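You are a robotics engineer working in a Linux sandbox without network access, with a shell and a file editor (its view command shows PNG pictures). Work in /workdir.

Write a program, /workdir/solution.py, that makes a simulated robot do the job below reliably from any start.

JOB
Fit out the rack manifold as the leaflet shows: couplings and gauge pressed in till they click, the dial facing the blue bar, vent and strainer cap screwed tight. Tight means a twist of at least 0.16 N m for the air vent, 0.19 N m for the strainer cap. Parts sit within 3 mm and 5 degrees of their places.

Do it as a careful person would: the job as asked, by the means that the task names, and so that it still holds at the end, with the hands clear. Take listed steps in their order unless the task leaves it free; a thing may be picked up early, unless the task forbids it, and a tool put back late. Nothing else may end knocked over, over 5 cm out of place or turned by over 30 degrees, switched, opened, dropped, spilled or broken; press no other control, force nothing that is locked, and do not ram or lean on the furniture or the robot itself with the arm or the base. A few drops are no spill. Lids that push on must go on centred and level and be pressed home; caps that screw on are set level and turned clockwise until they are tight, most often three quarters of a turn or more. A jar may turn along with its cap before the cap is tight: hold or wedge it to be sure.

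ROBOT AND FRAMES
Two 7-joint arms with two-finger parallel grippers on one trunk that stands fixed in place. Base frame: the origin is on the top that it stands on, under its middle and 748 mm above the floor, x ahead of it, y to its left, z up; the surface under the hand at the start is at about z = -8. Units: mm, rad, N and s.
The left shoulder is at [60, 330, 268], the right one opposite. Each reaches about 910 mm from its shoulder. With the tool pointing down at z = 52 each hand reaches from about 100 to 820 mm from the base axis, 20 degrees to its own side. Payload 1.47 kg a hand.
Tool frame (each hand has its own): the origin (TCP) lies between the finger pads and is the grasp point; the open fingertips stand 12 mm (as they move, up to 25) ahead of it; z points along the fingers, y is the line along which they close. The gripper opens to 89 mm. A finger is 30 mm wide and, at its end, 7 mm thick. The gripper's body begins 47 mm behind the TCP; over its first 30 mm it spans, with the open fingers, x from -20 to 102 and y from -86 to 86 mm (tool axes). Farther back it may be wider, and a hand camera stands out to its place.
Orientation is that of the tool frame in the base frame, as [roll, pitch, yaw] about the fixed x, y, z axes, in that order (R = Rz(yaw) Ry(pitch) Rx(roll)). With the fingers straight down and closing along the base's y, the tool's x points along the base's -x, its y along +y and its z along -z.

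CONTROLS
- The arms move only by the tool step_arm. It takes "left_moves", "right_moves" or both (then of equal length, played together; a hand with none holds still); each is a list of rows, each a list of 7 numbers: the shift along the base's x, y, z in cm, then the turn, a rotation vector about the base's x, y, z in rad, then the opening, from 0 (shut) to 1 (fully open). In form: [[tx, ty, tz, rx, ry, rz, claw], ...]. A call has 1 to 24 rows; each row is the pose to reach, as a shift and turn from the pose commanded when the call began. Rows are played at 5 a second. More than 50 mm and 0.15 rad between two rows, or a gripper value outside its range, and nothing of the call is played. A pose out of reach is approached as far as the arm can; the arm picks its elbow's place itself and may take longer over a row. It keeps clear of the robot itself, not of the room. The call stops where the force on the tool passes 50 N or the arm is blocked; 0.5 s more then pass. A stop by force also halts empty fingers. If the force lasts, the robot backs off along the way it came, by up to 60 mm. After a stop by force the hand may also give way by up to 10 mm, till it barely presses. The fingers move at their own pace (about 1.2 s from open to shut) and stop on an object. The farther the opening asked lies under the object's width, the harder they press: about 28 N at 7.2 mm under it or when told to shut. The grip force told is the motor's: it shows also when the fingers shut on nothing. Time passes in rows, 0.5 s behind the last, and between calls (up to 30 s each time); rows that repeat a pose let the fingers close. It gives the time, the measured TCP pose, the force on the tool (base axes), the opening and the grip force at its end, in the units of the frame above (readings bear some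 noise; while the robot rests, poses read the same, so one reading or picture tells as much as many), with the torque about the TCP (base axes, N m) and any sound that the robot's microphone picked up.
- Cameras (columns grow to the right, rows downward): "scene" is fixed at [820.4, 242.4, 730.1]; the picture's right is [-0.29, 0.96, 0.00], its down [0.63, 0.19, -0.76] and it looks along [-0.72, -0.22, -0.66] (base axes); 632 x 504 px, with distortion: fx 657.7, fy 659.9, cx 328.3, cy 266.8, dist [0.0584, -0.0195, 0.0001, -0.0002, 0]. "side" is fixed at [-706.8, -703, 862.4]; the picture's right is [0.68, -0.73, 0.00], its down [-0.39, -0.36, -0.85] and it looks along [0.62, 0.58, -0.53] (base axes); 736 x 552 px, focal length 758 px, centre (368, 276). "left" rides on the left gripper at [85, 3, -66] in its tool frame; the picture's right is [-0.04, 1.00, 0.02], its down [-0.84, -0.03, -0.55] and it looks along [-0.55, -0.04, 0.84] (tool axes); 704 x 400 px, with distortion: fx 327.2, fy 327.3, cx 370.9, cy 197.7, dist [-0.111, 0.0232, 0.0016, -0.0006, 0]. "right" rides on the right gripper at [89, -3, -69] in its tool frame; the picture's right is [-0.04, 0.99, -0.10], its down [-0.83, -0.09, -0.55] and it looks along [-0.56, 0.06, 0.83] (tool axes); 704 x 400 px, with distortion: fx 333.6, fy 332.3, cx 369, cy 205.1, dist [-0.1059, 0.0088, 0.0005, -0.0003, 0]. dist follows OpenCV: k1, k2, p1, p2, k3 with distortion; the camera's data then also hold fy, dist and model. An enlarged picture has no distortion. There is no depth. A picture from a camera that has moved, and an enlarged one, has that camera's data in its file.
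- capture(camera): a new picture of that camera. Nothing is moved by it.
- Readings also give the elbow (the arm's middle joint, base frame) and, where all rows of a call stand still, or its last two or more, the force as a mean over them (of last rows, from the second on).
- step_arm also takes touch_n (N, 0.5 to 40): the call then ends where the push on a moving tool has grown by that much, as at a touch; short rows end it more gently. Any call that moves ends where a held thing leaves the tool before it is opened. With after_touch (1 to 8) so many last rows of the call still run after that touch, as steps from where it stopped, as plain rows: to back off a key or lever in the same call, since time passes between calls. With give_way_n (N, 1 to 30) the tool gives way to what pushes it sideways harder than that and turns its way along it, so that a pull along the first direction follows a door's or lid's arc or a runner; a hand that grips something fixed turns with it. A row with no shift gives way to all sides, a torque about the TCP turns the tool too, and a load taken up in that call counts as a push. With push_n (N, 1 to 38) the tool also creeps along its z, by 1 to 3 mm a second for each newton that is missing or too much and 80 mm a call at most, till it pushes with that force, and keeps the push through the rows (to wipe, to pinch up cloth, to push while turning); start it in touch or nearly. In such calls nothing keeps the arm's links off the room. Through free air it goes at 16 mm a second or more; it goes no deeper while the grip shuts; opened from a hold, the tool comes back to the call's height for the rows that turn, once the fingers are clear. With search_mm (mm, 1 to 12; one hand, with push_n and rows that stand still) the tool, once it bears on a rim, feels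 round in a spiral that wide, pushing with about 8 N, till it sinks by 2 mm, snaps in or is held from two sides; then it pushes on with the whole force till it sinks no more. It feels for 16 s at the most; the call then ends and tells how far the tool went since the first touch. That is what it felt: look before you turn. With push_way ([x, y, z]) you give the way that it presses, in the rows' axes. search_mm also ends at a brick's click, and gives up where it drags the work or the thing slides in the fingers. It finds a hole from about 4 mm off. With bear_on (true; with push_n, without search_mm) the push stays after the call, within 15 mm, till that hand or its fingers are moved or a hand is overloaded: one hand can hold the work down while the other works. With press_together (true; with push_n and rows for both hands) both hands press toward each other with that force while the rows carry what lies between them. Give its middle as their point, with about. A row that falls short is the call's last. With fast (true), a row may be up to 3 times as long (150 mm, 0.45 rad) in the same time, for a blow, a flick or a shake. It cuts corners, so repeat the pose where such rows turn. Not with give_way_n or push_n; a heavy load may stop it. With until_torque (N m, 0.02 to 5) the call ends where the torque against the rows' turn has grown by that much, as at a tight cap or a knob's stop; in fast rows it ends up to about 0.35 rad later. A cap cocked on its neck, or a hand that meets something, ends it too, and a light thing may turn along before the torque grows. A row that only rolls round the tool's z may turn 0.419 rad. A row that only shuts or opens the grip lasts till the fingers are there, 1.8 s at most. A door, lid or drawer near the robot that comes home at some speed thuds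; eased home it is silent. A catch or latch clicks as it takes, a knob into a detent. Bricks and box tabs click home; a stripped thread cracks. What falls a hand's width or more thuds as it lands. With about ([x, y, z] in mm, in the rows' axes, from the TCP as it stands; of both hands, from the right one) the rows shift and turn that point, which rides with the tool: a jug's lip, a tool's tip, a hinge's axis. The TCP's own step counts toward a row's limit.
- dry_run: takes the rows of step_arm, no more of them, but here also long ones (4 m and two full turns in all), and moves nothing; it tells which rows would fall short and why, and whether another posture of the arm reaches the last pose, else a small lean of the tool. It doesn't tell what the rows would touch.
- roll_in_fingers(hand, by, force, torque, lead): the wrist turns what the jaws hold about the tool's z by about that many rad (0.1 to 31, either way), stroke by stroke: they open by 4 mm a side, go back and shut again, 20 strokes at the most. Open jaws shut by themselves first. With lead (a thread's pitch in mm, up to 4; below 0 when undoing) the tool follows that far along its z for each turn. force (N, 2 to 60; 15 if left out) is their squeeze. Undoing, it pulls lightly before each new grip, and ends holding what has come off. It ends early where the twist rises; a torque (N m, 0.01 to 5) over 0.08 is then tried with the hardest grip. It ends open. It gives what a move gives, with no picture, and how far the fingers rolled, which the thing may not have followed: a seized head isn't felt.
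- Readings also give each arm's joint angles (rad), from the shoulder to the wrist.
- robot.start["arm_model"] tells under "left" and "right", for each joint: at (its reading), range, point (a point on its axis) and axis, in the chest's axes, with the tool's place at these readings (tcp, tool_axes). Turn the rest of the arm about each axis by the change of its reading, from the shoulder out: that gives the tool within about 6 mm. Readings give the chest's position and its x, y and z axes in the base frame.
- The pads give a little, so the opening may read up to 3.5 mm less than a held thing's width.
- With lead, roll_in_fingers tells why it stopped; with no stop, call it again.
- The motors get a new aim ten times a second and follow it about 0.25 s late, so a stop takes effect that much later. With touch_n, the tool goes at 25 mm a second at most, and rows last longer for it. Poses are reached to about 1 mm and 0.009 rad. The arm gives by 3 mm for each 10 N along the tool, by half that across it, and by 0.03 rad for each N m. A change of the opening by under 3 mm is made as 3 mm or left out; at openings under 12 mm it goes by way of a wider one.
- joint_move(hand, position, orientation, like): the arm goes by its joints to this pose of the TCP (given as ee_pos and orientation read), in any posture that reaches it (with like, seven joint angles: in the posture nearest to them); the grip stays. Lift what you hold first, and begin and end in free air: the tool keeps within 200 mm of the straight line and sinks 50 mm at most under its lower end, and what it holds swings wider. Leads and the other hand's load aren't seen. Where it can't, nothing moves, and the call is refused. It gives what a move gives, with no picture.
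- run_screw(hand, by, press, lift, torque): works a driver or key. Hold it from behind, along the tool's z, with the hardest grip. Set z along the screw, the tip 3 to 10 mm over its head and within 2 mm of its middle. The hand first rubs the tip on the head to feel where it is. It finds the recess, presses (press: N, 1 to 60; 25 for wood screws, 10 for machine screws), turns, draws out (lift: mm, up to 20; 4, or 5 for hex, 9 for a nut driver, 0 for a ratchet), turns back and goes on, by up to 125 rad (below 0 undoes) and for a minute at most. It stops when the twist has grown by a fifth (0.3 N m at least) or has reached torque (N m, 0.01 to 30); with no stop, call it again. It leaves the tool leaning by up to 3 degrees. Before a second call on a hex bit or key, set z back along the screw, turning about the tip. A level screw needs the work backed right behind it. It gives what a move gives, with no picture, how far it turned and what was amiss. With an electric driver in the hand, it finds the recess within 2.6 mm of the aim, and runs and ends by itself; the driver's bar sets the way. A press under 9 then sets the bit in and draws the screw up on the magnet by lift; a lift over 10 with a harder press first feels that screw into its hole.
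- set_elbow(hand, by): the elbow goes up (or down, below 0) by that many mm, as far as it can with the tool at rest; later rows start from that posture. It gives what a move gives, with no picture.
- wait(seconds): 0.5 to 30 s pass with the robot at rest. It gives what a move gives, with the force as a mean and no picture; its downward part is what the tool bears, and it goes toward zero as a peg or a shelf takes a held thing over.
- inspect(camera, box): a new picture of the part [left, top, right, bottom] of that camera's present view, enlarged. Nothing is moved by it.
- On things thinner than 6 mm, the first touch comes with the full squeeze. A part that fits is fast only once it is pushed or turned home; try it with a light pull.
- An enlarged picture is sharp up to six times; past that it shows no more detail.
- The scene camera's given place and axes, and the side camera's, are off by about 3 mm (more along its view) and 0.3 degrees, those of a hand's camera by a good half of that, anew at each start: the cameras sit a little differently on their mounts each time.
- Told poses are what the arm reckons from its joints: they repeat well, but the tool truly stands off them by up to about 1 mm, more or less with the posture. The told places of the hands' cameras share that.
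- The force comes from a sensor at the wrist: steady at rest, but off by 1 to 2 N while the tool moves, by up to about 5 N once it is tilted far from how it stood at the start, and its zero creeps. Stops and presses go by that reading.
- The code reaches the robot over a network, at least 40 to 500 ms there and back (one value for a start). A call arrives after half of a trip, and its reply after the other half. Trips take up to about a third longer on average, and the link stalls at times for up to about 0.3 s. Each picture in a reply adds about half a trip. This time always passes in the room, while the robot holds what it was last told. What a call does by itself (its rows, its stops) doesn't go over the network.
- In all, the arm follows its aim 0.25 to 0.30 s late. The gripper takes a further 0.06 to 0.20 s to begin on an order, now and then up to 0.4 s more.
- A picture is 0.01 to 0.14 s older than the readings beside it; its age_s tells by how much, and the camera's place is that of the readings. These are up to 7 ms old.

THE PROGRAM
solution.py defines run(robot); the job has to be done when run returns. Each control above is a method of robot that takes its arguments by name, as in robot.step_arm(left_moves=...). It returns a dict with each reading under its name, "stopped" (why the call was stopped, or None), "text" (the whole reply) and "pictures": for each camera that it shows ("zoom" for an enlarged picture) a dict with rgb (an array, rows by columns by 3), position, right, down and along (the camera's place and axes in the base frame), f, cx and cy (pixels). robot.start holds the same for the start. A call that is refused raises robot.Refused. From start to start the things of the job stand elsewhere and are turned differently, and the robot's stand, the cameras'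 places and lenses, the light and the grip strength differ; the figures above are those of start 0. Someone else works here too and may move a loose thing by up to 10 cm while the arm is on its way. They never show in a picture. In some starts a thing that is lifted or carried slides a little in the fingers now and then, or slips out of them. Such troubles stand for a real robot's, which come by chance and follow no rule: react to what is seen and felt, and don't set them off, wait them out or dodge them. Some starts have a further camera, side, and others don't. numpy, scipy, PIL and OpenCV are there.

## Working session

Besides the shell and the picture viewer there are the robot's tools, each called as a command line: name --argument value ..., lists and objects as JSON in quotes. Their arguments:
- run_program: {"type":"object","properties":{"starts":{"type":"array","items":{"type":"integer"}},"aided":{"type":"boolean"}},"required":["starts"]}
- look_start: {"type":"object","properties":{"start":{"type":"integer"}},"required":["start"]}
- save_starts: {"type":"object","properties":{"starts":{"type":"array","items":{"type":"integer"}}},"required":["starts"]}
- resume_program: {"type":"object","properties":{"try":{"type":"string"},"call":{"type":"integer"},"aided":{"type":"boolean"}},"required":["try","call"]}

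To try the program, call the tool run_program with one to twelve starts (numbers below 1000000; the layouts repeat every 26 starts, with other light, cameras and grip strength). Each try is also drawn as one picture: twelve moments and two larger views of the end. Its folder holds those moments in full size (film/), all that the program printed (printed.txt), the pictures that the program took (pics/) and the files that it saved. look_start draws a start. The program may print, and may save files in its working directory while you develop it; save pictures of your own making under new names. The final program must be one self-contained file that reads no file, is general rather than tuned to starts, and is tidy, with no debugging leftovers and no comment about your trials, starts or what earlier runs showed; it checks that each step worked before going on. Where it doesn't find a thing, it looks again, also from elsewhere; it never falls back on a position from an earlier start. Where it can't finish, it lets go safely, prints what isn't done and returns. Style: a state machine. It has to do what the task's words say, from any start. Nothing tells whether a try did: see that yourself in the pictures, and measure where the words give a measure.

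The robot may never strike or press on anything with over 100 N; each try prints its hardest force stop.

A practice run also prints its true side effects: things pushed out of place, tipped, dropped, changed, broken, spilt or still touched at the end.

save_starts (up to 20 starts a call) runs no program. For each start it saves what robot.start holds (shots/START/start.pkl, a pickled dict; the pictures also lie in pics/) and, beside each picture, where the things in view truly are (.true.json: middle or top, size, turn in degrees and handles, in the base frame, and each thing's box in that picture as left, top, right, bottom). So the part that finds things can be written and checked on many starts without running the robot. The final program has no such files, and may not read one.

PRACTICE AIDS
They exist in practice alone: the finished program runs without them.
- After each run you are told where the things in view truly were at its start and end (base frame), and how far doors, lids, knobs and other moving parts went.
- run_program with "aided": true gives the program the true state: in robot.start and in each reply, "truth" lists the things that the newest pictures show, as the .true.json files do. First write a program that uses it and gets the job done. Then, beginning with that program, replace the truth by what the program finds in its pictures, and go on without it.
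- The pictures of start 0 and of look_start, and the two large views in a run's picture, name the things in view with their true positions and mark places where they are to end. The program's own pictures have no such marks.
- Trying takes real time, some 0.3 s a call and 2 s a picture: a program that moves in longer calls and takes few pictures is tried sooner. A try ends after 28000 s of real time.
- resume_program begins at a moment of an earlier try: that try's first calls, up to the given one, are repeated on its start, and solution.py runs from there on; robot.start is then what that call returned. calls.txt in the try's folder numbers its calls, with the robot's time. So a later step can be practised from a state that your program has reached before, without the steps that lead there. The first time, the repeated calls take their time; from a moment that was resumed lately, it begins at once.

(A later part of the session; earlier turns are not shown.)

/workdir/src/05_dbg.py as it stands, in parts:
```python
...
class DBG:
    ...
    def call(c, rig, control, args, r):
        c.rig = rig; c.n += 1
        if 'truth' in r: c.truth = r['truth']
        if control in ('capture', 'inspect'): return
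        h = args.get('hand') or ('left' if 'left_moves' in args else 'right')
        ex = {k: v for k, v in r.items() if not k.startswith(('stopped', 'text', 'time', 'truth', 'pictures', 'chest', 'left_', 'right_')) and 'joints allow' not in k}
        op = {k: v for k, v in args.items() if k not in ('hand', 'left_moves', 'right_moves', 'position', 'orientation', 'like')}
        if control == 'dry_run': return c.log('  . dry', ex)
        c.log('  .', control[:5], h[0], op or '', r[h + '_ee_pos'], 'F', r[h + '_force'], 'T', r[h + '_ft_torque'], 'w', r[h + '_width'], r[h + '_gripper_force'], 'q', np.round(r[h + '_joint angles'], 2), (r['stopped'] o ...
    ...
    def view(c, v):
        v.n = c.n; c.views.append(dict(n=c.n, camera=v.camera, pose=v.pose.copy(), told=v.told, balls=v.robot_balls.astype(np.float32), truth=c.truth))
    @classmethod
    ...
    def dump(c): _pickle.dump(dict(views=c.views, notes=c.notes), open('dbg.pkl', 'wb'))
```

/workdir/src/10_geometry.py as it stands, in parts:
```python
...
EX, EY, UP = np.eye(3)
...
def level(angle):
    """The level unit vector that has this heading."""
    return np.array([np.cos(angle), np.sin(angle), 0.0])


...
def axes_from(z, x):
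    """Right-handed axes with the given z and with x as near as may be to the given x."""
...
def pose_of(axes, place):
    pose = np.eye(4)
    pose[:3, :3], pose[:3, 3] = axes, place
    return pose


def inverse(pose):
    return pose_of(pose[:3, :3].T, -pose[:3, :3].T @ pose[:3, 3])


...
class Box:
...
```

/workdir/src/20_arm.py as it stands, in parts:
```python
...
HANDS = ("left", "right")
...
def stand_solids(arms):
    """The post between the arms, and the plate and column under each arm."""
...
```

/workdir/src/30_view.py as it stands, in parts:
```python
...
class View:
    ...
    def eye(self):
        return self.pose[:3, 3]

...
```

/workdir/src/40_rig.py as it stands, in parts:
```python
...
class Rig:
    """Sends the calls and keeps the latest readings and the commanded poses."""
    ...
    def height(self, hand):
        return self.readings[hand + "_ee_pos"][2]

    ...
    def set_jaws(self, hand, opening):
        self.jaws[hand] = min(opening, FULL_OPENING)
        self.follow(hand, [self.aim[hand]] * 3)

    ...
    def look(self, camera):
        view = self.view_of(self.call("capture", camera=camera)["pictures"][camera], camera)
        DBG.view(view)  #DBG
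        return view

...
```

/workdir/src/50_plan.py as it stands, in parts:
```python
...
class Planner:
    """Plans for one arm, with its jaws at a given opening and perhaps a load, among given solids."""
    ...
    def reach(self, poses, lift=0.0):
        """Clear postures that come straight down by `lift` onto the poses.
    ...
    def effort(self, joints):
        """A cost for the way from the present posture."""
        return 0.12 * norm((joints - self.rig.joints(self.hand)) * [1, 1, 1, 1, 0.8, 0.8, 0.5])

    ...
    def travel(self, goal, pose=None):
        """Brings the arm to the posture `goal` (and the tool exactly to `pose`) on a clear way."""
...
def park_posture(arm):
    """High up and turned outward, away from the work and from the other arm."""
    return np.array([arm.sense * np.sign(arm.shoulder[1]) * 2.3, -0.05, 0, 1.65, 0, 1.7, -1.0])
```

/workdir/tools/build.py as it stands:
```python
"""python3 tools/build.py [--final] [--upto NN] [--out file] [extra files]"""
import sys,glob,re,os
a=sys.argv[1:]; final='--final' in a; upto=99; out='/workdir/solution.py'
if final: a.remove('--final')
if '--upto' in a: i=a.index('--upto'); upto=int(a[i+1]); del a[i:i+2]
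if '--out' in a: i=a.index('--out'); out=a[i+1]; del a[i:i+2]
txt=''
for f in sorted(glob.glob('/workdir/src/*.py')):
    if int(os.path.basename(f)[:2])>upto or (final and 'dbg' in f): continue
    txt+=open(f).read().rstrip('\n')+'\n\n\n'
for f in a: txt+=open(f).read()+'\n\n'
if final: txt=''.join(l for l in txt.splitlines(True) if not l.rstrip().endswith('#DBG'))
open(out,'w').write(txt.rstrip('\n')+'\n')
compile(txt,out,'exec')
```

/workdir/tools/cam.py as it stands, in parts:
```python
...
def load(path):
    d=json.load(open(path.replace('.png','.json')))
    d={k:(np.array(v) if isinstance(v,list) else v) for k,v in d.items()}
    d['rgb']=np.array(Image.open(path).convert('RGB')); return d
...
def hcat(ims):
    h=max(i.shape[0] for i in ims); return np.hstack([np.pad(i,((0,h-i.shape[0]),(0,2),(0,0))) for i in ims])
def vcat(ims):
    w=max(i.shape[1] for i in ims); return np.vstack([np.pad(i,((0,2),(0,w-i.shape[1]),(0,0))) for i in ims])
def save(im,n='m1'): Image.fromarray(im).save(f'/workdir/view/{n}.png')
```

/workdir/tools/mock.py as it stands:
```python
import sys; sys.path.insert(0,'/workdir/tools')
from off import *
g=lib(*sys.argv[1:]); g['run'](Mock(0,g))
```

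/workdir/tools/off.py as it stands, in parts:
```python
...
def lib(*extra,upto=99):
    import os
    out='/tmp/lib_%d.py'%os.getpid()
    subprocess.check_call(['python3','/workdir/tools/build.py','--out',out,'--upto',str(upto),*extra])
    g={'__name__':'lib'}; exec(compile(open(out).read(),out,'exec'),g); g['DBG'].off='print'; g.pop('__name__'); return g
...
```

View /workdir/view/m1.png

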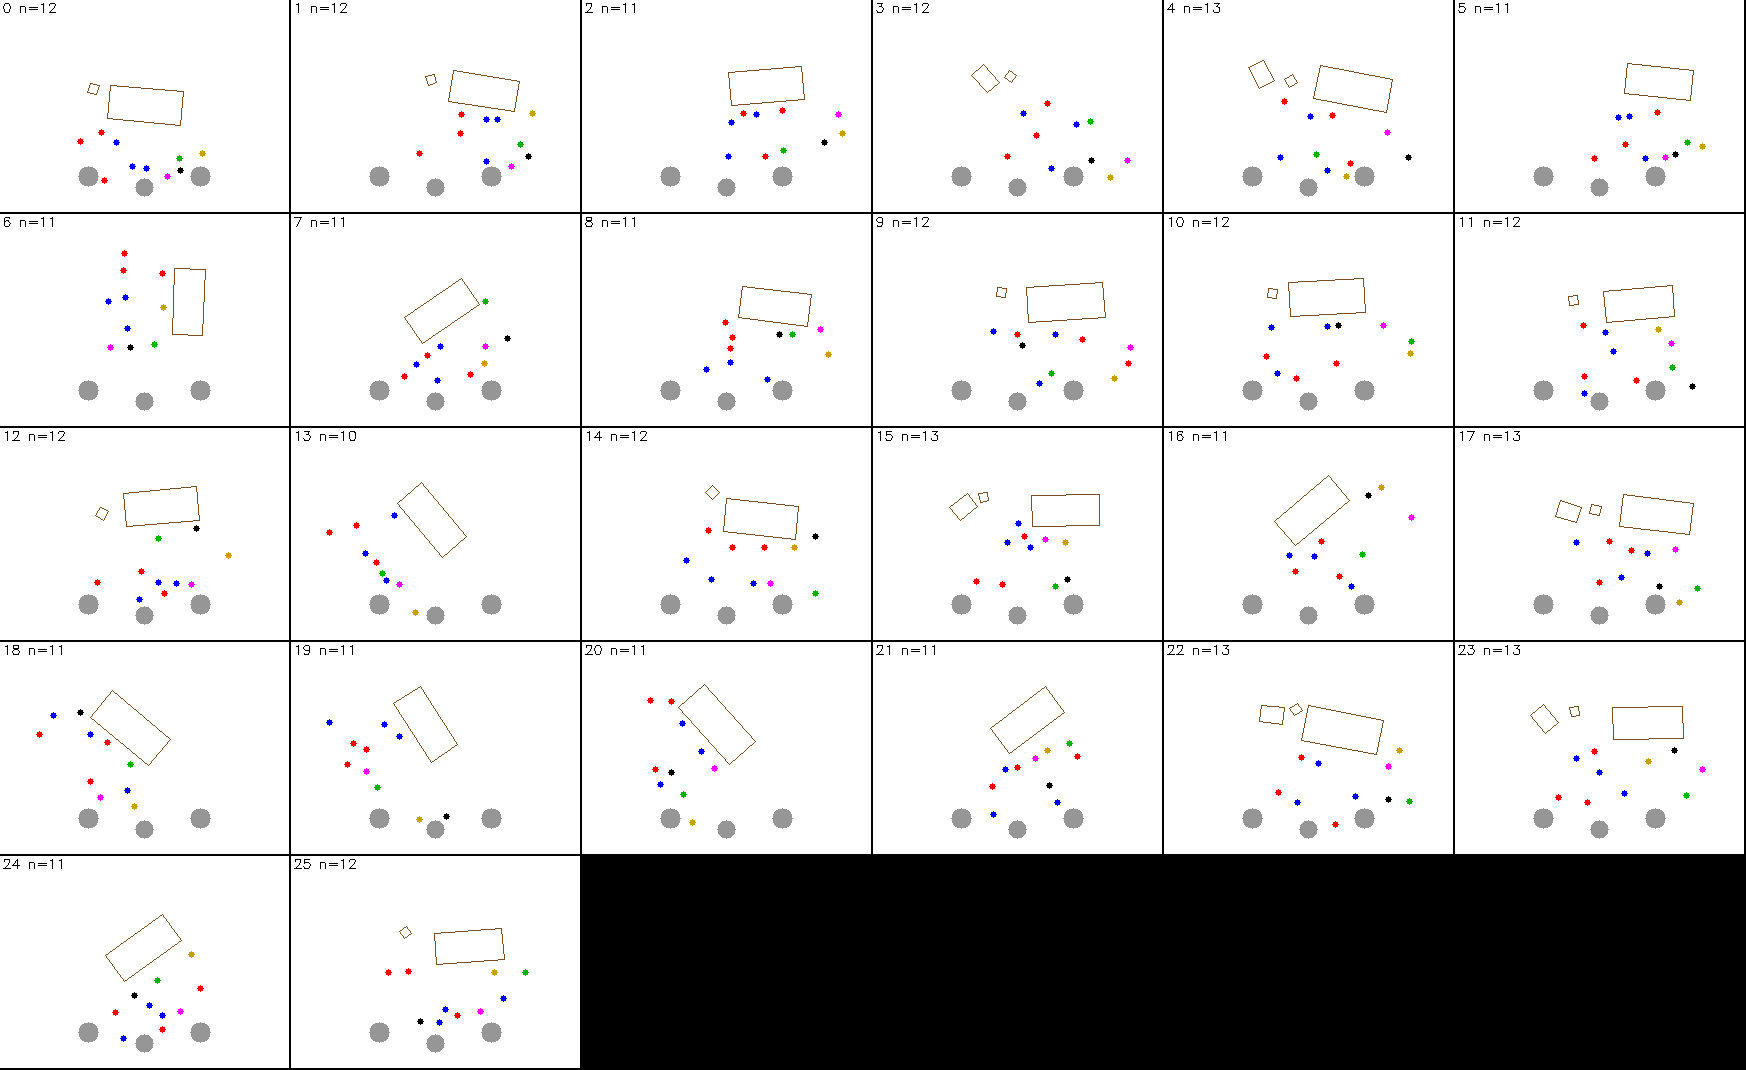

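```bash
cd /workdir && cat > exp/s1.py <<'EOF'
def run(robot):
    rig=Rig(robot)
    top=min(290,min(rig.height(h) for h in HANDS)-40)
    solids=stand_solids(rig.arms.values())+[Box(np.eye(4),[260,-1500,-50],[1500,1500,top]),Box(np.eye(4),[-1500,-1500,-50],[1500,1500,150])]
    for c in rig.lenses: rig.look(c)
    for h in HANDS: rig.set_jaws(h,0)
    Planner(rig,'right',solids).travel(park_posture(rig.arms['right']))
    for h in HANDS:
        arm=rig.arms[h]; side=np.sign(arm.shoulder[1])
        stops=[(-1.1,330,0),(-.35,520,.15),(.4,450,.15),(1.3,320,0)]
        for head,radius,lean in stops[::int(side)]:
            out=level(side*head); eye=arm.shoulder*[1,1,0]+radius*out+540*UP
            pose=pose_of(axes_from(lean*out-UP,np.cross(UP,out)),eye)@inverse(rig.mounts[h])
            P=Planner(rig,h,solids); i,q,c=P.reach([pose]); P.travel(q[np.argmin(c+P.effort(q))],pose); rig.look(h)
        Planner(rig,h,solids).travel(park_posture(arm))
    for c in rig.lenses:
        if c not in HANDS: rig.look(c)
    DBG.dump()
EOF
sed -i 's/c.views.append(dict(n=c.n,/c.views.append(dict(png=cv2.imencode(".png", v.rgb)[1], focal=v.focal, middle=v.middle, distortion=v.distortion, n=c.n,/' src/05_dbg.py
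(cd /tmp; python3 /workdir/tools/mock.py /workdir/exp/s1.py 2>&1| sed 's/ F .* q / q /' | tail -30); python3 tools/build.py exp/s1.py; python3 - <<'EOF'
import pickle,glob,numpy as np
P=np.array([[pickle.load(open(f,'rb'))[h+'_ee_pos'] for h in('left','right')] for f in glob.glob('/workdir/shots/*/start.pkl')]); print(P.min(0),P.max(0))
EOF
df -h /workdir | tail -1; du -sh runs
```

```text
  . step_ l  [350.2, 175.6, 366.0] q [ 0.89 -0.52 -0.29  2.11 -0.15  1.54 -2.49]  {'arm_model': {'left': {'at': [0.89483, -0.52447, -0.29147, 2.10818, -0.14504, 1.53903, -2.496], 'range': [[-3.05433, 3.05433], [-2.02458, 2.05949], [-3.05433, 3.05433], [-0.05236, 3.15905], [-3.05433, 3.05433], [-1.65806, 3.10669], [-3.05433, 3.05433]], 'point': [[60.0, 330.0, 0.0], [60.0, 330.0, 0.0], [-31.8, 444.5, 253.6], [7.2, 420.0, 278.8], [289.3, 221.6, 344.9], [289.3, 221.6, 344.9], [350.1, 175.8, 247.9]], 'axis': [[0.0, 0.0, -1.0], [0.7801, 0.6257, 0.0], [0.3134, -0.3907, -0.8655], [0.5916, 0.7933, -0.1439], [-0.7986, 0.6011, 0.031], [0.6014, 0.7989, 0.0005], [-0.001, 0.0001, 1.0]], 'slides': [False, False, False, False, False, False, False], 'tcp': [350.3, 175.8, 98.1], 'tool_axes': [[-1.0, -0.0004, -0.001], [-0.0004, 1.0, -0.0001], [0.001, -0.0001, -1.0]]}, 'right': {'at': [1.02206, -0.49026, -0.38432, 2.1965, -0.18012, 1.40691, -2.43281], 'range': [[-3.05433, 3.05433], [-2.02458, 2.05949], [-3.05433, 3.05433], [-0.05236, 3.15905], [-3.05433, 3.05433], [-1.65806, 3.10669], [-3.05433, 3.05433]], 'point': [[60.0, -330.0, 0.0], [60.0, -330.0, 0.0], [-12.0, -447.7, 258.5], [27.2, -421.3, 281.4], [302.2, -203.8, 300.9], [302.2, -203.8, 300.9], [359.9, -154.3, 203.9]], 'axis': [[0.0, 0.0, 1.0], [-0.8532, 0.5216, 0.0], [-0.2456, -0.4017, 0.8822], [-0.6184, 0.7658, 0.1765], [0.7489, 0.6423, -0.1629],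 [-0.651, 0.759, -0.0001], [0.0002, 0.0, -1.0]], 'slides': [False, False, False, False, False, False, False], 'tcp': [359.9, -154.3, 54.1], 'tool_axes': [[-1.0, -0.0001, -0.0002], [-0.0001, 1.0, 0.0], [0.0002, 0.0, -1.0]]}}}
  . step_ r  [359.8, -154.2, 322.1] q [ 1.02 -0.49 -0.38  2.2  -0.18  1.41 -2.43]  {'arm_model': {'left': {'at': [0.89483, -0.52447, -0.29147, 2.10818, -0.14504, 1.53903, -2.496], 'range': [[-3.05433, 3.05433], [-2.02458, 2.05949], [-3.05433, 3.05433], [-0.05236, 3.15905], [-3.05433, 3.05433], [-1.65806, 3.10669], [-3.05433, 3.05433]], 'point': [[60.0, 330.0, 0.0], [60.0, 330.0, 0.0], [-31.8, 444.5, 253.6], [7.2, 420.0, 278.8], [289.3, 221.6, 344.9], [289.3, 221.6, 344.9], [350.1, 175.8, 247.9]], 'axis': [[0.0, 0.0, -1.0], [0.7801, 0.6257, 0.0], [0.3134, -0.3907, -0.8655], [0.5916, 0.7933, -0.1439], [-0.7986, 0.6011, 0.031], [0.6014, 0.7989, 0.0005], [-0.001, 0.0001, 1.0]], 'slides': [False, False, False, False, False, False, False], 'tcp': [350.3, 175.8, 98.1], 'tool_axes': [[-1.0, -0.0004, -0.001], [-0.0004, 1.0, -0.0001], [0.001, -0.0001, -1.0]]}, 'right': {'at': [1.02206, -0.49026, -0.38432, 2.1965, -0.18012, 1.40691, -2.43281], 'range': [[-3.05433, 3.05433], [-2.02458, 2.05949], [-3.05433, 3.05433], [-0.05236, 3.15905], [-3.05433, 3.05433], [-1.65806, 3.10669], [-3.05433, 3.05433]], 'point': [[60.0, -330.0, 0.0], [60.0, -330.0, 0.0], [-12.0, -447.7, 258.5], [27.2, -421.3, 281.4], [302.2, -203.8, 300.9], [302.2, -203.8, 300.9], [359.9, -154.3, 203.9]], 'axis': [[0.0, 0.0, 1.0], [-0.8532, 0.5216, 0.0], [-0.2456, -0.4017, 0.8822], [-0.6184, 0.7658, 0.1765], [0.7489, 0.6423, -0.1629], [-0.651, 0.759, -0.0001], [0.0002, 0.0, -1.0]], 'slides': [False, False, False, False, False, False, False], 'tcp': [359.9, -154.3, 54.1], 'tool_axes': [[-1.0, -0.0001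, -0.0002], [-0.0001, 1.0, 0.0], [0.0002, 0.0, -1.0]]}}}
  . joint r  [298.7, -627.1, 360.3] q [-0.64 -0.27 -0.19  1.92 -0.09  1.55 -1.72]  {'arm_model': {'left': {'at': [0.89483, -0.52447, -0.29147, 2.10818, -0.14504, 1.53903, -2.496], 'range': [[-3.05433, 3.05433], [-2.02458, 2.05949], [-3.05433, 3.05433], [-0.05236, 3.15905], [-3.05433, 3.05433], [-1.65806, 3.10669], [-3.05433, 3.05433]], 'point': [[60.0, 330.0, 0.0], [60.0, 330.0, 0.0], [-31.8, 444.5, 253.6], [7.2, 420.0, 278.8], [289.3, 221.6, 344.9], [289.3, 221.6, 344.9], [350.1, 175.8, 247.9]], 'axis': [[0.0, 0.0, -1.0], [0.7801, 0.6257, 0.0], [0.3134, -0.3907, -0.8655], [0.5916, 0.7933, -0.1439], [-0.7986, 0.6011, 0.031], [0.6014, 0.7989, 0.0005], [-0.001, 0.0001, 1.0]], 'slides': [False, False, False, False, False, False, False], 'tcp': [350.3, 175.8, 98.1], 'tool_axes': [[-1.0, -0.0004, -0.001], [-0.0004, 1.0, -0.0001], [0.001, -0.0001, -1.0]]}, 'right': {'at': [1.02206, -0.49026, -0.38432, 2.1965, -0.18012, 1.40691, -2.43281], 'range': [[-3.05433, 3.05433], [-2.02458, 2.05949], [-3.05433, 3.05433], [-0.05236, 3.15905], [-3.05433, 3.05433], [-1.65806, 3.10669], [-3.05433, 3.05433]], 'point': [[60.0, -330.0, 0.0], [60.0, -330.0, 0.0], [-12.0, -447.7, 258.5], [27.2, -421.3, 281.4], [302.2, -203.8, 300.9], [302.2, -203.8, 300.9], [359.9, -154.3, 203.9]], 'axis': [[0.0, 0.0, 1.0], [-0.8532, 0.5216, 0.0], [-0.2456, -0.4017, 0.8822], [-0.6184, 0.7658, 0.1765], [0.7489, 0.6423, -0.1629], [-0.651, 0.759, -0.0001], [0.0002, 0.0, -1.0]], 'slides': [False, False, False, False, False, False, False], 'tcp': [359.9, -154.3, 54.1], 'tool_axes': [[-1.0, -0.0001, -0.0002], [-0.0001, 1.0, 0.0], [0.0002, 0.0, -1.0]]}}}
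  . joint r  [-218.7, -641.8, 375.3] q [-2.3  -0.05  0.    1.65  0.    1.7  -1.  ]  {'arm_model': {'left': {'at': [0.89483, -0.52447, -0.29147, 2.10818, -0.14504, 1.53903, -2.496], 'range': [[-3.05433, 3.05433], [-2.02458, 2.05949], [-3.05433, 3.05433], [-0.05236, 3.15905], [-3.05433, 3.05433], [-1.65806, 3.10669], [-3.05433, 3.05433]], 'point': [[60.0, 330.0, 0.0], [60.0, 330.0, 0.0], [-31.8, 444.5, 253.6], [7.2, 420.0, 278.8], [289.3, 221.6, 344.9], [289.3, 221.6, 344.9], [350.1, 175.8, 247.9]], 'axis': [[0.0, 0.0, -1.0], [0.7801, 0.6257, 0.0], [0.3134, -0.3907, -0.8655], [0.5916, 0.7933, -0.1439], [-0.7986, 0.6011, 0.031], [0.6014, 0.7989, 0.0005], [-0.001, 0.0001, 1.0]], 'slides': [False, False, False, False, False, False, False], 'tcp': [350.3, 175.8, 98.1], 'tool_axes': [[-1.0, -0.0004, -0.001], [-0.0004, 1.0, -0.0001], [0.001, -0.0001, -1.0]]}, 'right': {'at': [1.02206, -0.49026, -0.38432, 2.1965, -0.18012, 1.40691, -2.43281], 'range': [[-3.05433, 3.05433], [-2.02458, 2.05949], [-3.05433, 3.05433], [-0.05236, 3.15905], [-3.05433, 3.05433], [-1.65806, 3.10669], [-3.05433, 3.05433]], 'point': [[60.0, -330.0, 0.0], [60.0, -330.0, 0.0], [-12.0, -447.7, 258.5], [27.2, -421.3, 281.4], [302.2, -203.8, 300.9], [302.2, -203.8, 300.9], [359.9, -154.3, 203.9]], 'axis': [[0.0, 0.0, 1.0], [-0.8532, 0.5216, 0.0], [-0.2456, -0.4017, 0.8822], [-0.6184, 0.7658, 0.1765], [0.7489, 0.6423, -0.1629], [-0.651, 0.759, -0.0001], [0.0002, 0.0, -1.0]], 'slides': [False, False, False, False, False, False, False], 'tcp': [359.9, -154.3, 54.1], 'tool_axes': [[-1.0, -0.0001, -0.0002], [-0.0001, 1.0, 0.0], [0.0002, 0.0, -1.0]]}}}
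  . joint l  [227.5, 6.6, 438.3] q [ 0.4   0.34  0.97  1.14 -0.18  2.38 -2.87]  {'arm_model': {'left': {'at': [0.89483, -0.52447, -0.29147, 2.10818, -0.14504, 1.53903, -2.496], 'range': [[-3.05433, 3.05433], [-2.02458, 2.05949], [-3.05433, 3.05433], [-0.05236, 3.15905], [-3.05433, 3.05433], [-1.65806, 3.10669], [-3.05433, 3.05433]], 'point': [[60.0, 330.0, 0.0], [60.0, 330.0, 0.0], [-31.8, 444.5, 253.6], [7.2, 420.0, 278.8], [289.3, 221.6, 344.9], [289.3, 221.6, 344.9], [350.1, 175.8, 247.9]], 'axis': [[0.0, 0.0, -1.0], [0.7801, 0.6257, 0.0], [0.3134, -0.3907, -0.8655], [0.5916, 0.7933, -0.1439], [-0.7986, 0.6011, 0.031], [0.6014, 0.7989, 0.0005], [-0.001, 0.0001, 1.0]], 'slides': [False, False, False, False, False, False, False], 'tcp': [350.3, 175.8, 98.1], 'tool_axes': [[-1.0, -0.0004, -0.001], [-0.0004, 1.0, -0.0001], [0.001, -0.0001, -1.0]]}, 'right': {'at': [1.02206, -0.49026, -0.38432, 2.1965, -0.18012, 1.40691, -2.43281], 'range': [[-3.05433, 3.05433], [-2.02458, 2.05949], [-3.05433, 3.05433], [-0.05236, 3.15905], [-3.05433, 3.05433], [-1.65806, 3.10669], [-3.05433, 3.05433]], 'point': [[60.0, -330.0, 0.0], [60.0, -330.0, 0.0], [-12.0, -447.7, 258.5], [27.2, -421.3, 281.4], [302.2, -203.8, 300.9], [302.2, -203.8, 300.9], [359.9, -154.3, 203.9]], 'axis': [[0.0, 0.0, 1.0], [-0.8532, 0.5216, 0.0], [-0.2456, -0.4017, 0.8822], [-0.6184, 0.7658, 0.1765], [0.7489, 0.6423, -0.1629], [-0.651, 0.759, -0.0001], [0.0002, 0.0, -1.0]], 'slides': [False, False, False, False, False, False, False], 'tcp': [359.9, -154.3, 54.1], 'tool_axes': [[-1.0, -0.0001, -0.0002], [-0.0001, 1.0, 0.0], [0.0002, 0.0, -1.0]]}}}
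Traceback (most recent call last):
  File "/workdir/tools/mock.py", line 3, in <module>
    g=lib(*sys.argv[1:]); g['run'](Mock(0,g))
                          ~~~~~~~~^^^^^^^^^^^
  File "/tmp/lib_3489.py", line 754, in run
    P=Planner(rig,h,solids); i,q,c=P.reach([pose]); P.travel(q[np.argmin(c+P.effort(q))],pose); rig.look(h)
                                                               ~~~~~~~~~^^^^^^^^^^^^^^^
ValueError: attempt to get argmin of an empty sequence
[[ 307.   -72.4  247.4]
 [  68.  -730.9  273.7]] [[463.1 542.6 383.2]
 [462.1  76.1 376.8]]
/dev/vda        252G  1.8G   80G   3% /
167M	runs
```

```bash
cd /workdir && sed -i "s/'pictures', 'chest', 'left_'/'pictures', 'chest', 'arm_model', 'left_'/" src/05_dbg.py && sed -i 's/np.cross(UP,out)/np.cross(out,UP)/; s/    top=min.*/    top=290/; s/for h in HANDS: rig.set_jaws(h,0)/for h in HANDS: rig.jaws[h]=0; rig.rise(h,max(0,380-rig.height(h)))/' exp/s1.py; (cd /tmp; python3 /workdir/tools/mock.py /workdir/exp/s1.py 2>&1| sed 's/ F .* q / q /' | tail -30 | cut -c1-150); python3 tools/build.py exp/s1.py
```

```text
  . step_ l  [350.2, 175.6, 380.0] q [ 0.9  -0.52 -0.29  2.06 -0.14  1.58 -2.5 ]  
  . step_ r  [359.8, -154.2, 380.0] q [ 1.03 -0.46 -0.37  2.01 -0.16  1.57 -2.44]  
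  . joint r  [302.0, -622.8, 388.1] q [-0.63 -0.26 -0.18  1.83 -0.08  1.63 -1.72]  
  . joint r  [-218.7, -641.8, 375.3] q [-2.3  -0.05  0.    1.65  0.    1.7  -1.  ]  
  . joint l  [276.8, 105.9, 410.8] q [ 0.99 -0.78 -0.14  2.24 -0.05  1.38 -1.24]  
  . joint l  [192.1, 65.8, 438.3] q [ 1.08 -1.04  0.    2.42  0.03  1.18  0.02]  
  . joint l  [530.0, 156.3, 434.3] q [ 0.63 -0.43 -0.23  2.18 -0.16  0.65  0.15]  
  . joint l  [458.0, 496.0, 434.3] q [-0.02 -0.7  -0.28  2.35 -0.32  0.75  0.28]  
  . joint l  [138.7, 604.9, 438.3] q [-0.95 -1.09 -0.15  2.42 -0.26  1.24  0.3 ]  
  . joint l  [-218.7, 642.4, 375.3] q [-2.3  -0.05  0.    1.65  0.    1.7  -1.  ]  
  . joint r  [135.8, -604.3, 433.8] q [-1.71 -1.09  0.11  2.44  0.39  1.27 -0.41]  
  . joint r  [456.9, -498.0, 429.8] q [-0.74 -0.68  0.22  2.36  0.46  0.77 -0.42]  
  . joint r  [530.9, -158.4, 429.8] q [ 0.11 -0.43  0.17  2.19  0.34  0.66 -0.33]  
  . joint r  [194.3, -67.1, 433.8] q [ 0.7  -1.06  0.12  2.43  0.39  1.24 -0.4 ]  
  . joint r  [348.1, -526.8, 426.3] q [-0.8  -0.55  0.06  2.04  0.2   1.47 -0.7 ]  
  . joint r  [-218.7, -641.8, 375.3] q [-2.3  -0.05  0.    1.65  0.    1.7  -1.  ]  
```

run_program --starts '[105,107,108,110,111,115,117,119,120,123,125,129]' --aided true

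```text
start 105: the program ran to its end; ended at 43 s after 29 calls; force stops 0; side effects: none; picture: runs/025_start105/film.png
truly, at the start (base frame, mm): mesh strainer middle [249.0, -501.0, 15.0], turned -40.0 degrees; blue port coupling middle [150.0, -299.0, 2.0], turned 89.0 degrees; blue port coupling middle [397.0, -302.0, 2.0], turned -132.0 degrees; blue port coupling middle [400.0, -367.0, 2.0], turned 173.0 degrees; red port coupling middle [425.0, -152.0, 2.0], turned 101.0 degrees; red port coupling middle [314.0, -147.0, 2.0], turned -95.0 degrees; red port coupling middle [199.0, 97.0, 2.0], turned -6.0 degrees; strainer cap middle [178.0, -546.0, 3.0], turned -36.0 degrees; air vent middle [432.0, -569.0, 4.0], turned -6.0 degrees; push-in gauge middle [119.0, -449.0, 1.0], turned 126.0 degrees
truly, at the end (base frame, mm): mesh strainer middle [249.0, -501.0, 15.0], turned -40.0 degrees; blue port coupling middle [150.0, -299.0, 2.0], turned 89.0 degrees; blue port coupling middle [397.0, -302.0, 2.0], turned -132.0 degrees; blue port coupling middle [400.0, -367.0, 2.0], turned 173.0 degrees; red port coupling middle [425.0, -152.0, 2.0], turned 101.0 degrees; red port coupling middle [314.0, -147.0, 2.0], turned -95.0 degrees; red port coupling middle [199.0, 97.0, 2.0], turned -6.0 degrees; strainer cap middle [178.0, -546.0, 3.0], turned -36.0 degrees; air vent middle [432.0, -569.0, 4.0], turned -6.0 degrees; push-in gauge middle [119.0, -449.0, 1.0], turned 126.0 degrees

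start 107: the program ran to its end; ended at 35 s after 29 calls; force stops 0; side effects: none; picture: runs/025_start107/film.png
truly, at the start (base frame, mm): mesh strainer middle [388.0, -427.0, 18.0], turned -28.0 degrees; blue port coupling middle [430.0, -33.0, 5.0], turned -51.0 degrees; blue port coupling middle [366.0, -345.0, 5.0], turned -110.0 degrees; blue port coupling middle [106.0, -199.0, 5.0], turned 61.0 degrees; red port coupling middle [302.0, -112.0, 5.0], turned 25.0 degrees; red port coupling middle [489.0, -177.0, 5.0], turned 44.0 degrees; red port coupling middle [179.0, 59.0, 5.0], turned -142.0 degrees; strainer cap middle [156.0, -434.0, 6.0], turned 127.0 degrees; air vent middle [57.0, -547.0, 7.0], turned 69.0 degrees; push-in gauge middle [153.0, -649.0, 4.0], turned -79.0 degrees; thread tape roll middle [650.0, 40.0, 2.0], turned -125.0 degrees; parts carton middle [637.0, 188.0, 36.0], turned -139.0 degrees
truly, at the end (base frame, mm): mesh strainer middle [388.0, -427.0, 18.0], turned -28.0 degrees; blue port coupling middle [430.0, -33.0, 5.0], turned -51.0 degrees; blue port coupling middle [366.0, -345.0, 5.0], turned -110.0 degrees; blue port coupling middle [106.0, -199.0, 5.0], turned 61.0 degrees; red port coupling middle [302.0, -112.0, 5.0], turned 25.0 degrees; red port coupling middle [489.0, -177.0, 5.0], turned 44.0 degrees; red port coupling middle [179.0, 59.0, 5.0], turned -142.0 degrees; strainer cap middle [156.0, -434.0, 6.0], turned 127.0 degrees; air vent middle [57.0, -547.0, 7.0], turned 69.0 degrees; push-in gauge middle [153.0, -649.0, 4.0], turned -79.0 degrees

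start 108: the program ran to its end; ended at 43 s after 29 calls; force stops 0; side effects: none; picture: runs/025_start108/film.png
truly, at the start (base frame, mm): mesh strainer middle [191.0, -48.0, 15.0], turned -98.0 degrees; blue port coupling middle [171.0, 164.0, 2.0], turned -173.0 degrees; blue port coupling middle [416.0, -10.0, 2.0], turned 157.0 degrees; blue port coupling middle [97.0, -111.0, 2.0], turned 36.0 degrees; red port coupling middle [422.0, -141.0, 2.0], turned 160.0 degrees; red port coupling middle [503.0, 142.0, 2.0], turned 99.0 degrees; red port coupling middle [137.0, -245.0, 2.0], turned 163.0 degrees; strainer cap middle [174.0, -588.0, 3.0], turned -108.0 degrees; air vent middle [63.0, -226.0, 4.0], turned -133.0 degrees; push-in gauge middle [323.0, -465.0, 30.0], turned 102.0 degrees; manifold leaflet middle [575.0, -264.0, 127.0], turned -101.0 degrees
truly, at the end (base frame, mm): mesh strainer middle [191.0, -48.0, 15.0], turned -98.0 degrees; blue port coupling middle [171.0, 164.0, 2.0], turned -173.0 degrees; blue port coupling middle [416.0, -10.0, 2.0], turned 157.0 degrees; blue port coupling middle [97.0, -111.0, 2.0], turned 36.0 degrees; red port coupling middle [422.0, -141.0, 2.0], turned 160.0 degrees; red port coupling middle [503.0, 142.0, 2.0], turned 99.0 degrees; red port coupling middle [137.0, -245.0, 2.0], turned 163.0 degrees; strainer cap middle [174.0, -588.0, 3.0], turned -108.0 degrees; air vent middle [63.0, -226.0, 4.0], turned -133.0 degrees; push-in gauge middle [323.0, -465.0, 30.0], turned 102.0 degrees

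start 110: the program ran to its end; ended at 43 s after 30 calls; force stops 0; side effects: none; picture: runs/025_start110/film.png
truly, at the start (base frame, mm): mesh strainer middle [334.0, -57.0, 18.0], turned -132.0 degrees; blue port coupling middle [606.0, 111.0, 4.0], turned 4.0 degrees; blue port coupling middle [584.0, 214.0, 4.0], turned 148.0 degrees; blue port coupling middle [429.0, 101.0, 4.0], turned 26.0 degrees; red port coupling middle [750.0, -104.0, 4.0], turned -15.0 degrees; red port coupling middle [869.0, 115.0, 4.0], turned -79.0 degrees; red port coupling middle [770.0, 123.0, 4.0], turned 119.0 degrees; strainer cap middle [315.0, 82.0, 5.0], turned -46.0 degrees; air vent middle [552.0, -109.0, 7.0], turned -76.0 degrees; push-in gauge middle [315.0, 198.0, 4.0], turned -115.0 degrees; manifold leaflet middle [582.0, -261.0, 117.0], turned 178.0 degrees
truly, at the end (base frame, mm): mesh strainer middle [334.0, -57.0, 18.0], turned -132.0 degrees; blue port coupling middle [606.0, 111.0, 4.0], turned 4.0 degrees; blue port coupling middle [584.0, 214.0, 4.0], turned 148.0 degrees; blue port coupling middle [429.0, 101.0, 4.0], turned 26.0 degrees; red port coupling middle [750.0, -104.0, 4.0], turned -15.0 degrees; red port coupling middle [869.0, 115.0, 4.0], turned -79.0 degrees; red port coupling middle [770.0, 123.0, 4.0], turned 119.0 degrees; strainer cap middle [315.0, 82.0, 5.0], turned -46.0 degrees; air vent middle [552.0, -109.0, 7.0], turned -76.0 degrees; push-in gauge middle [315.0, 198.0, 4.0], turned -115.0 degrees

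start 111: the program ran to its end; ended at 42 s after 29 calls; force stops 0; side effects: none; picture: runs/025_start111/film.png
truly, at the start (base frame, mm): mesh strainer middle [584.0, -295.0, 20.0], turned -136.0 degrees; blue port coupling middle [121.0, -13.0, 7.0], turned -143.0 degrees; blue port coupling middle [213.0, 109.0, 7.0], turned -1.0 degrees; blue port coupling middle [319.0, -29.0, 7.0], turned 12.0 degrees; red port coupling middle [146.0, 180.0, 7.0], turned 116.0 degrees; red port coupling middle [265.0, 48.0, 7.0], turned -55.0 degrees; red port coupling middle [157.0, -203.0, 7.0], turned 45.0 degrees; strainer cap middle [365.0, -426.0, 7.0], turned 55.0 degrees; air vent middle [220.0, -288.0, 9.0], turned -62.0 degrees; push-in gauge middle [320.0, -292.0, 6.0], turned -166.0 degrees; manifold leaflet middle [529.0, -38.0, 124.0], turned -56.0 degrees
truly, at the end (base frame, mm): mesh strainer middle [584.0, -295.0, 20.0], turned -136.0 degrees; blue port coupling middle [121.0, -13.0, 7.0], turned -143.0 degrees; blue port coupling middle [213.0, 109.0, 7.0], turned -1.0 degrees; blue port coupling middle [319.0, -29.0, 7.0], turned 12.0 degrees; red port coupling middle [146.0, 180.0, 7.0], turned 116.0 degrees; red port coupling middle [265.0, 48.0, 7.0], turned -55.0 degrees; red port coupling middle [157.0, -203.0, 7.0], turned 45.0 degrees; strainer cap middle [365.0, -426.0, 7.0], turned 55.0 degrees; air vent middle [220.0, -288.0, 9.0], turned -62.0 degrees; push-in gauge middle [320.0, -292.0, 6.0], turned -166.0 degrees

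start 115: the program ran to its end; ended at 36 s after 29 calls; force stops 0; side effects: none; picture: runs/025_start115/film.png
truly, at the start (base frame, mm): mesh strainer middle [198.0, -432.0, 24.0], turned 139.0 degrees; blue port coupling middle [290.0, -80.0, 27.0], turned 110.0 degrees; blue port coupling middle [44.0, 88.0, 11.0], turned 30.0 degrees; blue port coupling middle [404.0, -36.0, 11.0], turned -135.0 degrees; red port coupling middle [142.0, 91.0, 11.0], turned -85.0 degrees; red port coupling middle [122.0, -220.0, 11.0], turned -6.0 degrees; red port coupling middle [447.0, 92.0, 11.0], turned -146.0 degrees; strainer cap middle [83.0, -547.0, 12.0], turned 15.0 degrees; air vent middle [419.0, -349.0, 13.0], turned 34.0 degrees; push-in gauge middle [338.0, -423.0, 39.0], turned 5.0 degrees; manifold leaflet middle [572.0, -234.0, 127.0], turned -85.0 degrees
truly, at the end (base frame, mm): mesh strainer middle [198.0, -432.0, 24.0], turned 139.0 degrees; blue port coupling middle [290.0, -80.0, 27.0], turned 110.0 degrees; blue port coupling middle [44.0, 88.0, 11.0], turned 30.0 degrees; blue port coupling middle [404.0, -36.0, 11.0], turned -135.0 degrees; red port coupling middle [142.0, 91.0, 11.0], turned -85.0 degrees; red port coupling middle [122.0, -220.0, 11.0], turned -6.0 degrees; red port coupling middle [447.0, 92.0, 11.0], turned -146.0 degrees; strainer cap middle [83.0, -547.0, 12.0], turned 15.0 degrees; air vent middle [419.0, -349.0, 13.0], turned 34.0 degrees; push-in gauge middle [338.0, -423.0, 39.0], turned 5.0 degrees

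start 117: the program ran to its end; ended at 43 s after 30 calls; force stops 0; side effects: none; picture: runs/025_start117/film.png
truly, at the start (base frame, mm): mesh strainer middle [244.0, 314.0, 20.0], turned -82.0 degrees; blue port coupling middle [205.0, 286.0, 7.0], turned 142.0 degrees; blue port coupling middle [585.0, 240.0, 7.0], turned 81.0 degrees; blue port coupling middle [360.0, 411.0, 7.0], turned 171.0 degrees; red port coupling middle [308.0, 349.0, 7.0], turned 103.0 degrees; red port coupling middle [525.0, 466.0, 7.0], turned 31.0 degrees; red port coupling middle [484.0, 621.0, 7.0], turned 160.0 degrees; strainer cap middle [112.0, -148.0, 8.0], turned 137.0 degrees; air vent middle [17.0, 120.0, 9.0], turned -130.0 degrees; push-in gauge middle [178.0, 213.0, 6.0], turned 17.0 degrees; manifold leaflet middle [559.0, 20.0, 126.0], turned -140.0 degrees
truly, at the end (base frame, mm): mesh strainer middle [244.0, 314.0, 20.0], turned -82.0 degrees; blue port coupling middle [205.0, 286.0, 7.0], turned 142.0 degrees; blue port coupling middle [585.0, 240.0, 7.0], turned 81.0 degrees; blue port coupling middle [360.0, 411.0, 7.0], turned 171.0 degrees; red port coupling middle [308.0, 349.0, 7.0], turned 103.0 degrees; red port coupling middle [525.0, 466.0, 7.0], turned 31.0 degrees; red port coupling middle [484.0, 621.0, 7.0], turned 160.0 degrees; strainer cap middle [112.0, -148.0, 8.0], turned 137.0 degrees; air vent middle [17.0, 120.0, 9.0], turned -130.0 degrees; push-in gauge middle [178.0, 213.0, 6.0], turned 17.0 degrees; parts carton middle [-137.0, -720.0, 83.0], turned 136.0 degrees

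start 119: the program ran to its end; ended at 45 s after 29 calls; force stops 0; side effects: none; picture: runs/025_start119/film.png
truly, at the start (base frame, mm): mesh strainer middle [169.0, -222.0, 23.0], turned -40.0 degrees; blue port coupling middle [538.0, -4.0, 10.0], turned 25.0 degrees; blue port coupling middle [397.0, -79.0, 27.0], turned -122.0 degrees; blue port coupling middle [426.0, 61.0, 10.0], turned -44.0 degrees; red port coupling middle [182.0, 91.0, 10.0], turned 46.0 degrees; red port coupling middle [195.0, 244.0, 10.0], turned 37.0 degrees; red port coupling middle [460.0, -43.0, 10.0], turned 45.0 degrees; strainer cap middle [208.0, -297.0, 11.0], turned 39.0 degrees; air vent middle [429.0, -283.0, 12.0], turned 84.0 degrees; push-in gauge middle [443.0, -163.0, 9.0], turned -124.0 degrees; manifold leaflet middle [616.0, -285.0, 123.0], turned -89.0 degrees; thread tape roll middle [692.0, 199.0, 6.0], turned -79.0 degrees; parts carton middle [636.0, 317.0, 40.0], turned -51.0 degrees
truly, at the end (base frame, mm): mesh strainer middle [169.0, -222.0, 23.0], turned -40.0 degrees; blue port coupling middle [538.0, -4.0, 10.0], turned 25.0 degrees; blue port coupling middle [397.0, -79.0, 27.0], turned -122.0 degrees; blue port coupling middle [426.0, 61.0, 10.0], turned -44.0 degrees; red port coupling middle [182.0, 91.0, 10.0], turned 46.0 degrees; red port coupling middle [195.0, 244.0, 10.0], turned 37.0 degrees; red port coupling middle [460.0, -43.0, 10.0], turned 45.0 degrees; strainer cap middle [208.0, -297.0, 11.0], turned 39.0 degrees; air vent middle [429.0, -283.0, 12.0], turned 84.0 degrees; push-in gauge middle [443.0, -163.0, 9.0], turned -124.0 degrees

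start 120: the program ran to its end; ended at 36 s after 29 calls; force stops 0; side effects: none; picture: runs/025_start120/film.png
truly, at the start (base frame, mm): mesh strainer middle [355.0, -315.0, 24.0], turned 60.0 degrees; blue port coupling middle [351.0, 114.0, 10.0], turned 167.0 degrees; blue port coupling middle [166.0, -253.0, 10.0], turned -29.0 degrees; blue port coupling middle [343.0, -35.0, 10.0], turned -146.0 degrees; red port coupling middle [257.0, 78.0, 10.0], turned -149.0 degrees; red port coupling middle [435.0, -79.0, 10.0], turned -58.0 degrees; red port coupling middle [229.0, -180.0, 10.0], turned 145.0 degrees; strainer cap middle [705.0, -353.0, 11.0], turned -141.0 degrees; air vent middle [751.0, -428.0, 12.0], turned -55.0 degrees; push-in gauge middle [572.0, -604.0, 10.0], turned 108.0 degrees; manifold leaflet middle [612.0, -20.0, 129.0], turned -50.0 degrees
truly, at the end (base frame, mm): mesh strainer middle [355.0, -315.0, 24.0], turned 60.0 degrees; blue port coupling middle [351.0, 114.0, 10.0], turned 167.0 degrees; blue port coupling middle [166.0, -253.0, 10.0], turned -29.0 degrees; blue port coupling middle [343.0, -35.0, 10.0], turned -146.0 degrees; red port coupling middle [257.0, 78.0, 10.0], turned -149.0 degrees; red port coupling middle [435.0, -79.0, 10.0], turned -58.0 degrees; red port coupling middle [229.0, -180.0, 10.0], turned 145.0 degrees; strainer cap middle [705.0, -353.0, 11.0], turned -141.0 degrees; air vent middle [751.0, -428.0, 12.0], turned -55.0 degrees; push-in gauge middle [572.0, -604.0, 10.0], turned 108.0 degrees

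start 123: the program ran to its end; ended at 44 s after 30 calls; force stops 0; side effects: none; picture: runs/025_start123/film.png
truly, at the start (base frame, mm): mesh strainer middle [247.0, 339.0, 23.0], turned 57.0 degrees; blue port coupling middle [624.0, 621.0, 10.0], turned 87.0 degrees; blue port coupling middle [612.0, 300.0, 10.0], turned -48.0 degrees; blue port coupling middle [544.0, 209.0, 10.0], turned 24.0 degrees; red port coupling middle [377.0, 517.0, 10.0], turned -103.0 degrees; red port coupling middle [468.0, 403.0, 10.0], turned 152.0 degrees; red port coupling middle [502.0, 483.0, 10.0], turned -176.0 degrees; strainer cap middle [76.0, -63.0, 11.0], turned 37.0 degrees; air vent middle [54.0, 96.0, 12.0], turned 40.0 degrees; push-in gauge middle [340.0, 405.0, 9.0], turned 113.0 degrees; manifold leaflet middle [615.0, 58.0, 127.0], turned -147.0 degrees
truly, at the end (base frame, mm): mesh strainer middle [247.0, 339.0, 23.0], turned 57.0 degrees; blue port coupling middle [624.0, 621.0, 10.0], turned 87.0 degrees; blue port coupling middle [612.0, 300.0, 10.0], turned -48.0 degrees; blue port coupling middle [544.0, 209.0, 10.0], turned 24.0 degrees; red port coupling middle [377.0, 517.0, 10.0], turned -103.0 degrees; red port coupling middle [468.0, 403.0, 10.0], turned 152.0 degrees; red port coupling middle [502.0, 483.0, 10.0], turned -176.0 degrees; strainer cap middle [76.0, -63.0, 11.0], turned 37.0 degrees; air vent middle [54.0, 96.0, 12.0], turned 40.0 degrees; push-in gauge middle [340.0, 405.0, 9.0], turned 113.0 degrees; parts carton middle [-144.0, -665.0, 28.0], turned -137.0 degrees

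start 125: the program ran to its end; ended at 39 s after 29 calls; force stops 0; side effects: none; picture: runs/025_start125/film.png
truly, at the start (base frame, mm): mesh strainer middle [501.0, -308.0, 19.0], turned 79.0 degrees; blue port coupling middle [350.0, 71.0, 5.0], turned -133.0 degrees; blue port coupling middle [85.0, 139.0, 5.0], turned -82.0 degrees; blue port coupling middle [158.0, -236.0, 5.0], turned 45.0 degrees; red port coupling middle [428.0, -355.0, 5.0], turned -141.0 degrees; red port coupling middle [250.0, 145.0, 5.0], turned -102.0 degrees; red port coupling middle [364.0, 1.0, 5.0], turned -160.0 degrees; strainer cap middle [258.0, -190.0, 6.0], turned -121.0 degrees; air vent middle [463.0, -178.0, 7.0], turned 175.0 degrees; push-in gauge middle [412.0, -105.0, 5.0], turned -114.0 degrees; manifold leaflet middle [640.0, -60.0, 122.0], turned -53.0 degrees; thread tape roll middle [443.0, 287.0, 1.0], turned -88.0 degrees
truly, at the end (base frame, mm): mesh strainer middle [501.0, -308.0, 19.0], turned 79.0 degrees; blue port coupling middle [350.0, 71.0, 5.0], turned -133.0 degrees; blue port coupling middle [85.0, 139.0, 5.0], turned -82.0 degrees; blue port coupling middle [158.0, -236.0, 5.0], turned 45.0 degrees; red port coupling middle [428.0, -355.0, 5.0], turned -141.0 degrees; red port coupling middle [250.0, 145.0, 5.0], turned -102.0 degrees; red port coupling middle [364.0, 1.0, 5.0], turned -160.0 degrees; strainer cap middle [258.0, -190.0, 6.0], turned -121.0 degrees; air vent middle [463.0, -178.0, 7.0], turned 175.0 degrees; push-in gauge middle [412.0, -105.0, 5.0], turned -114.0 degrees

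start 129: the program ran to its end; ended at 41 s after 29 calls; force stops 0; side effects: none; picture: runs/025_start129/film.png
truly, at the start (base frame, mm): mesh strainer middle [416.0, -531.0, 20.0], turned 156.0 degrees; blue port coupling middle [197.0, -56.0, 7.0], turned 43.0 degrees; blue port coupling middle [264.0, -401.0, 7.0], turned 123.0 degrees; blue port coupling middle [119.0, -23.0, 7.0], turned 67.0 degrees; red port coupling middle [415.0, 278.0, 7.0], turned -62.0 degrees; red port coupling middle [164.0, -130.0, 7.0], turned 169.0 degrees; red port coupling middle [423.0, 156.0, 7.0], turned 76.0 degrees; strainer cap middle [124.0, 91.0, 8.0], turned 91.0 degrees; air vent middle [416.0, -347.0, 9.0], turned 161.0 degrees; push-in gauge middle [185.0, -266.0, 6.0], turned 171.0 degrees; manifold leaflet middle [568.0, -198.0, 121.0], turned -86.0 degrees; thread tape roll middle [651.0, 174.0, 3.0], turned -54.0 degrees
truly, at the end (base frame, mm): mesh strainer middle [416.0, -531.0, 20.0], turned 156.0 degrees; blue port coupling middle [197.0, -56.0, 7.0], turned 43.0 degrees; blue port coupling middle [264.0, -401.0, 7.0], turned 123.0 degrees; blue port coupling middle [119.0, -23.0, 7.0], turned 67.0 degrees; red port coupling middle [415.0, 278.0, 7.0], turned -62.0 degrees; red port coupling middle [164.0, -130.0, 7.0], turned 169.0 degrees; red port coupling middle [423.0, 156.0, 7.0], turned 76.0 degrees; strainer cap middle [124.0, 91.0, 8.0], turned 91.0 degrees; air vent middle [416.0, -347.0, 9.0], turned 161.0 degrees; push-in gauge middle [185.0, -266.0, 6.0], turned 171.0 degrees
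```

```bash
cd /workdir && rm -f view/*; cat >> tools/off.py <<'EOF'
def views(g,run):
    import glob,cv2
    d=pickle.load(open(glob.glob(f'/workdir/runs/{run}*/dbg.pkl')[-1],'rb')); out=[]
    for v in d['views']:
        V=g['View'].__new__(g['View']); V.__dict__.update(v); V.rgb=cv2.imdecode(v['png'],1); V.size=np.array(V.rgb.shape[1::-1]); V.robot_balls=v['balls'].astype(float); out.append(V)
    return out,d['notes']
def truths(vs):
    T={}
    for v in vs:
        for t in v.truth: T[t['name'],tuple(t['centre'])]=t
    return list(T.values())
EOF
grep -h "refused\|posture off" runs/0{25,26,27,28,29,3?}_*/log.txt | head; ls runs | tail -12 | tr '\n' ' '; cat > /tmp/t.py <<'EOF'
import sys,glob,re; sys.path.insert(0,'/workdir/tools')
from off import *; from cam import *
g=lib()
vs,_=views(g,sys.argv[1]); vs=[v for v in vs if v.camera in('left','right')][2:]
ims=[cv2.resize(v.rgb,None,fx=.75,fy=.75,interpolation=cv2.INTER_AREA) for v in vs]
save(vcat([hcat(ims[i:i+3]) for i in range(0,8,3)]))
EOF
python3 /tmp/t.py '*start123'
```

```text
025_start105 025_start107 025_start108 025_start110 025_start111 025_start115 025_start117 025_start119 025_start120 025_start123 025_start125 025_start129 grep: runs/026_*/log.txt: No such file or directory
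grep: runs/027_*/log.txt: No such file or directory
grep: runs/028_*/log.txt: No such file or directory
grep: runs/029_*/log.txt: No such file or directory
grep: runs/03?_*/log.txt: No such file or directory
```

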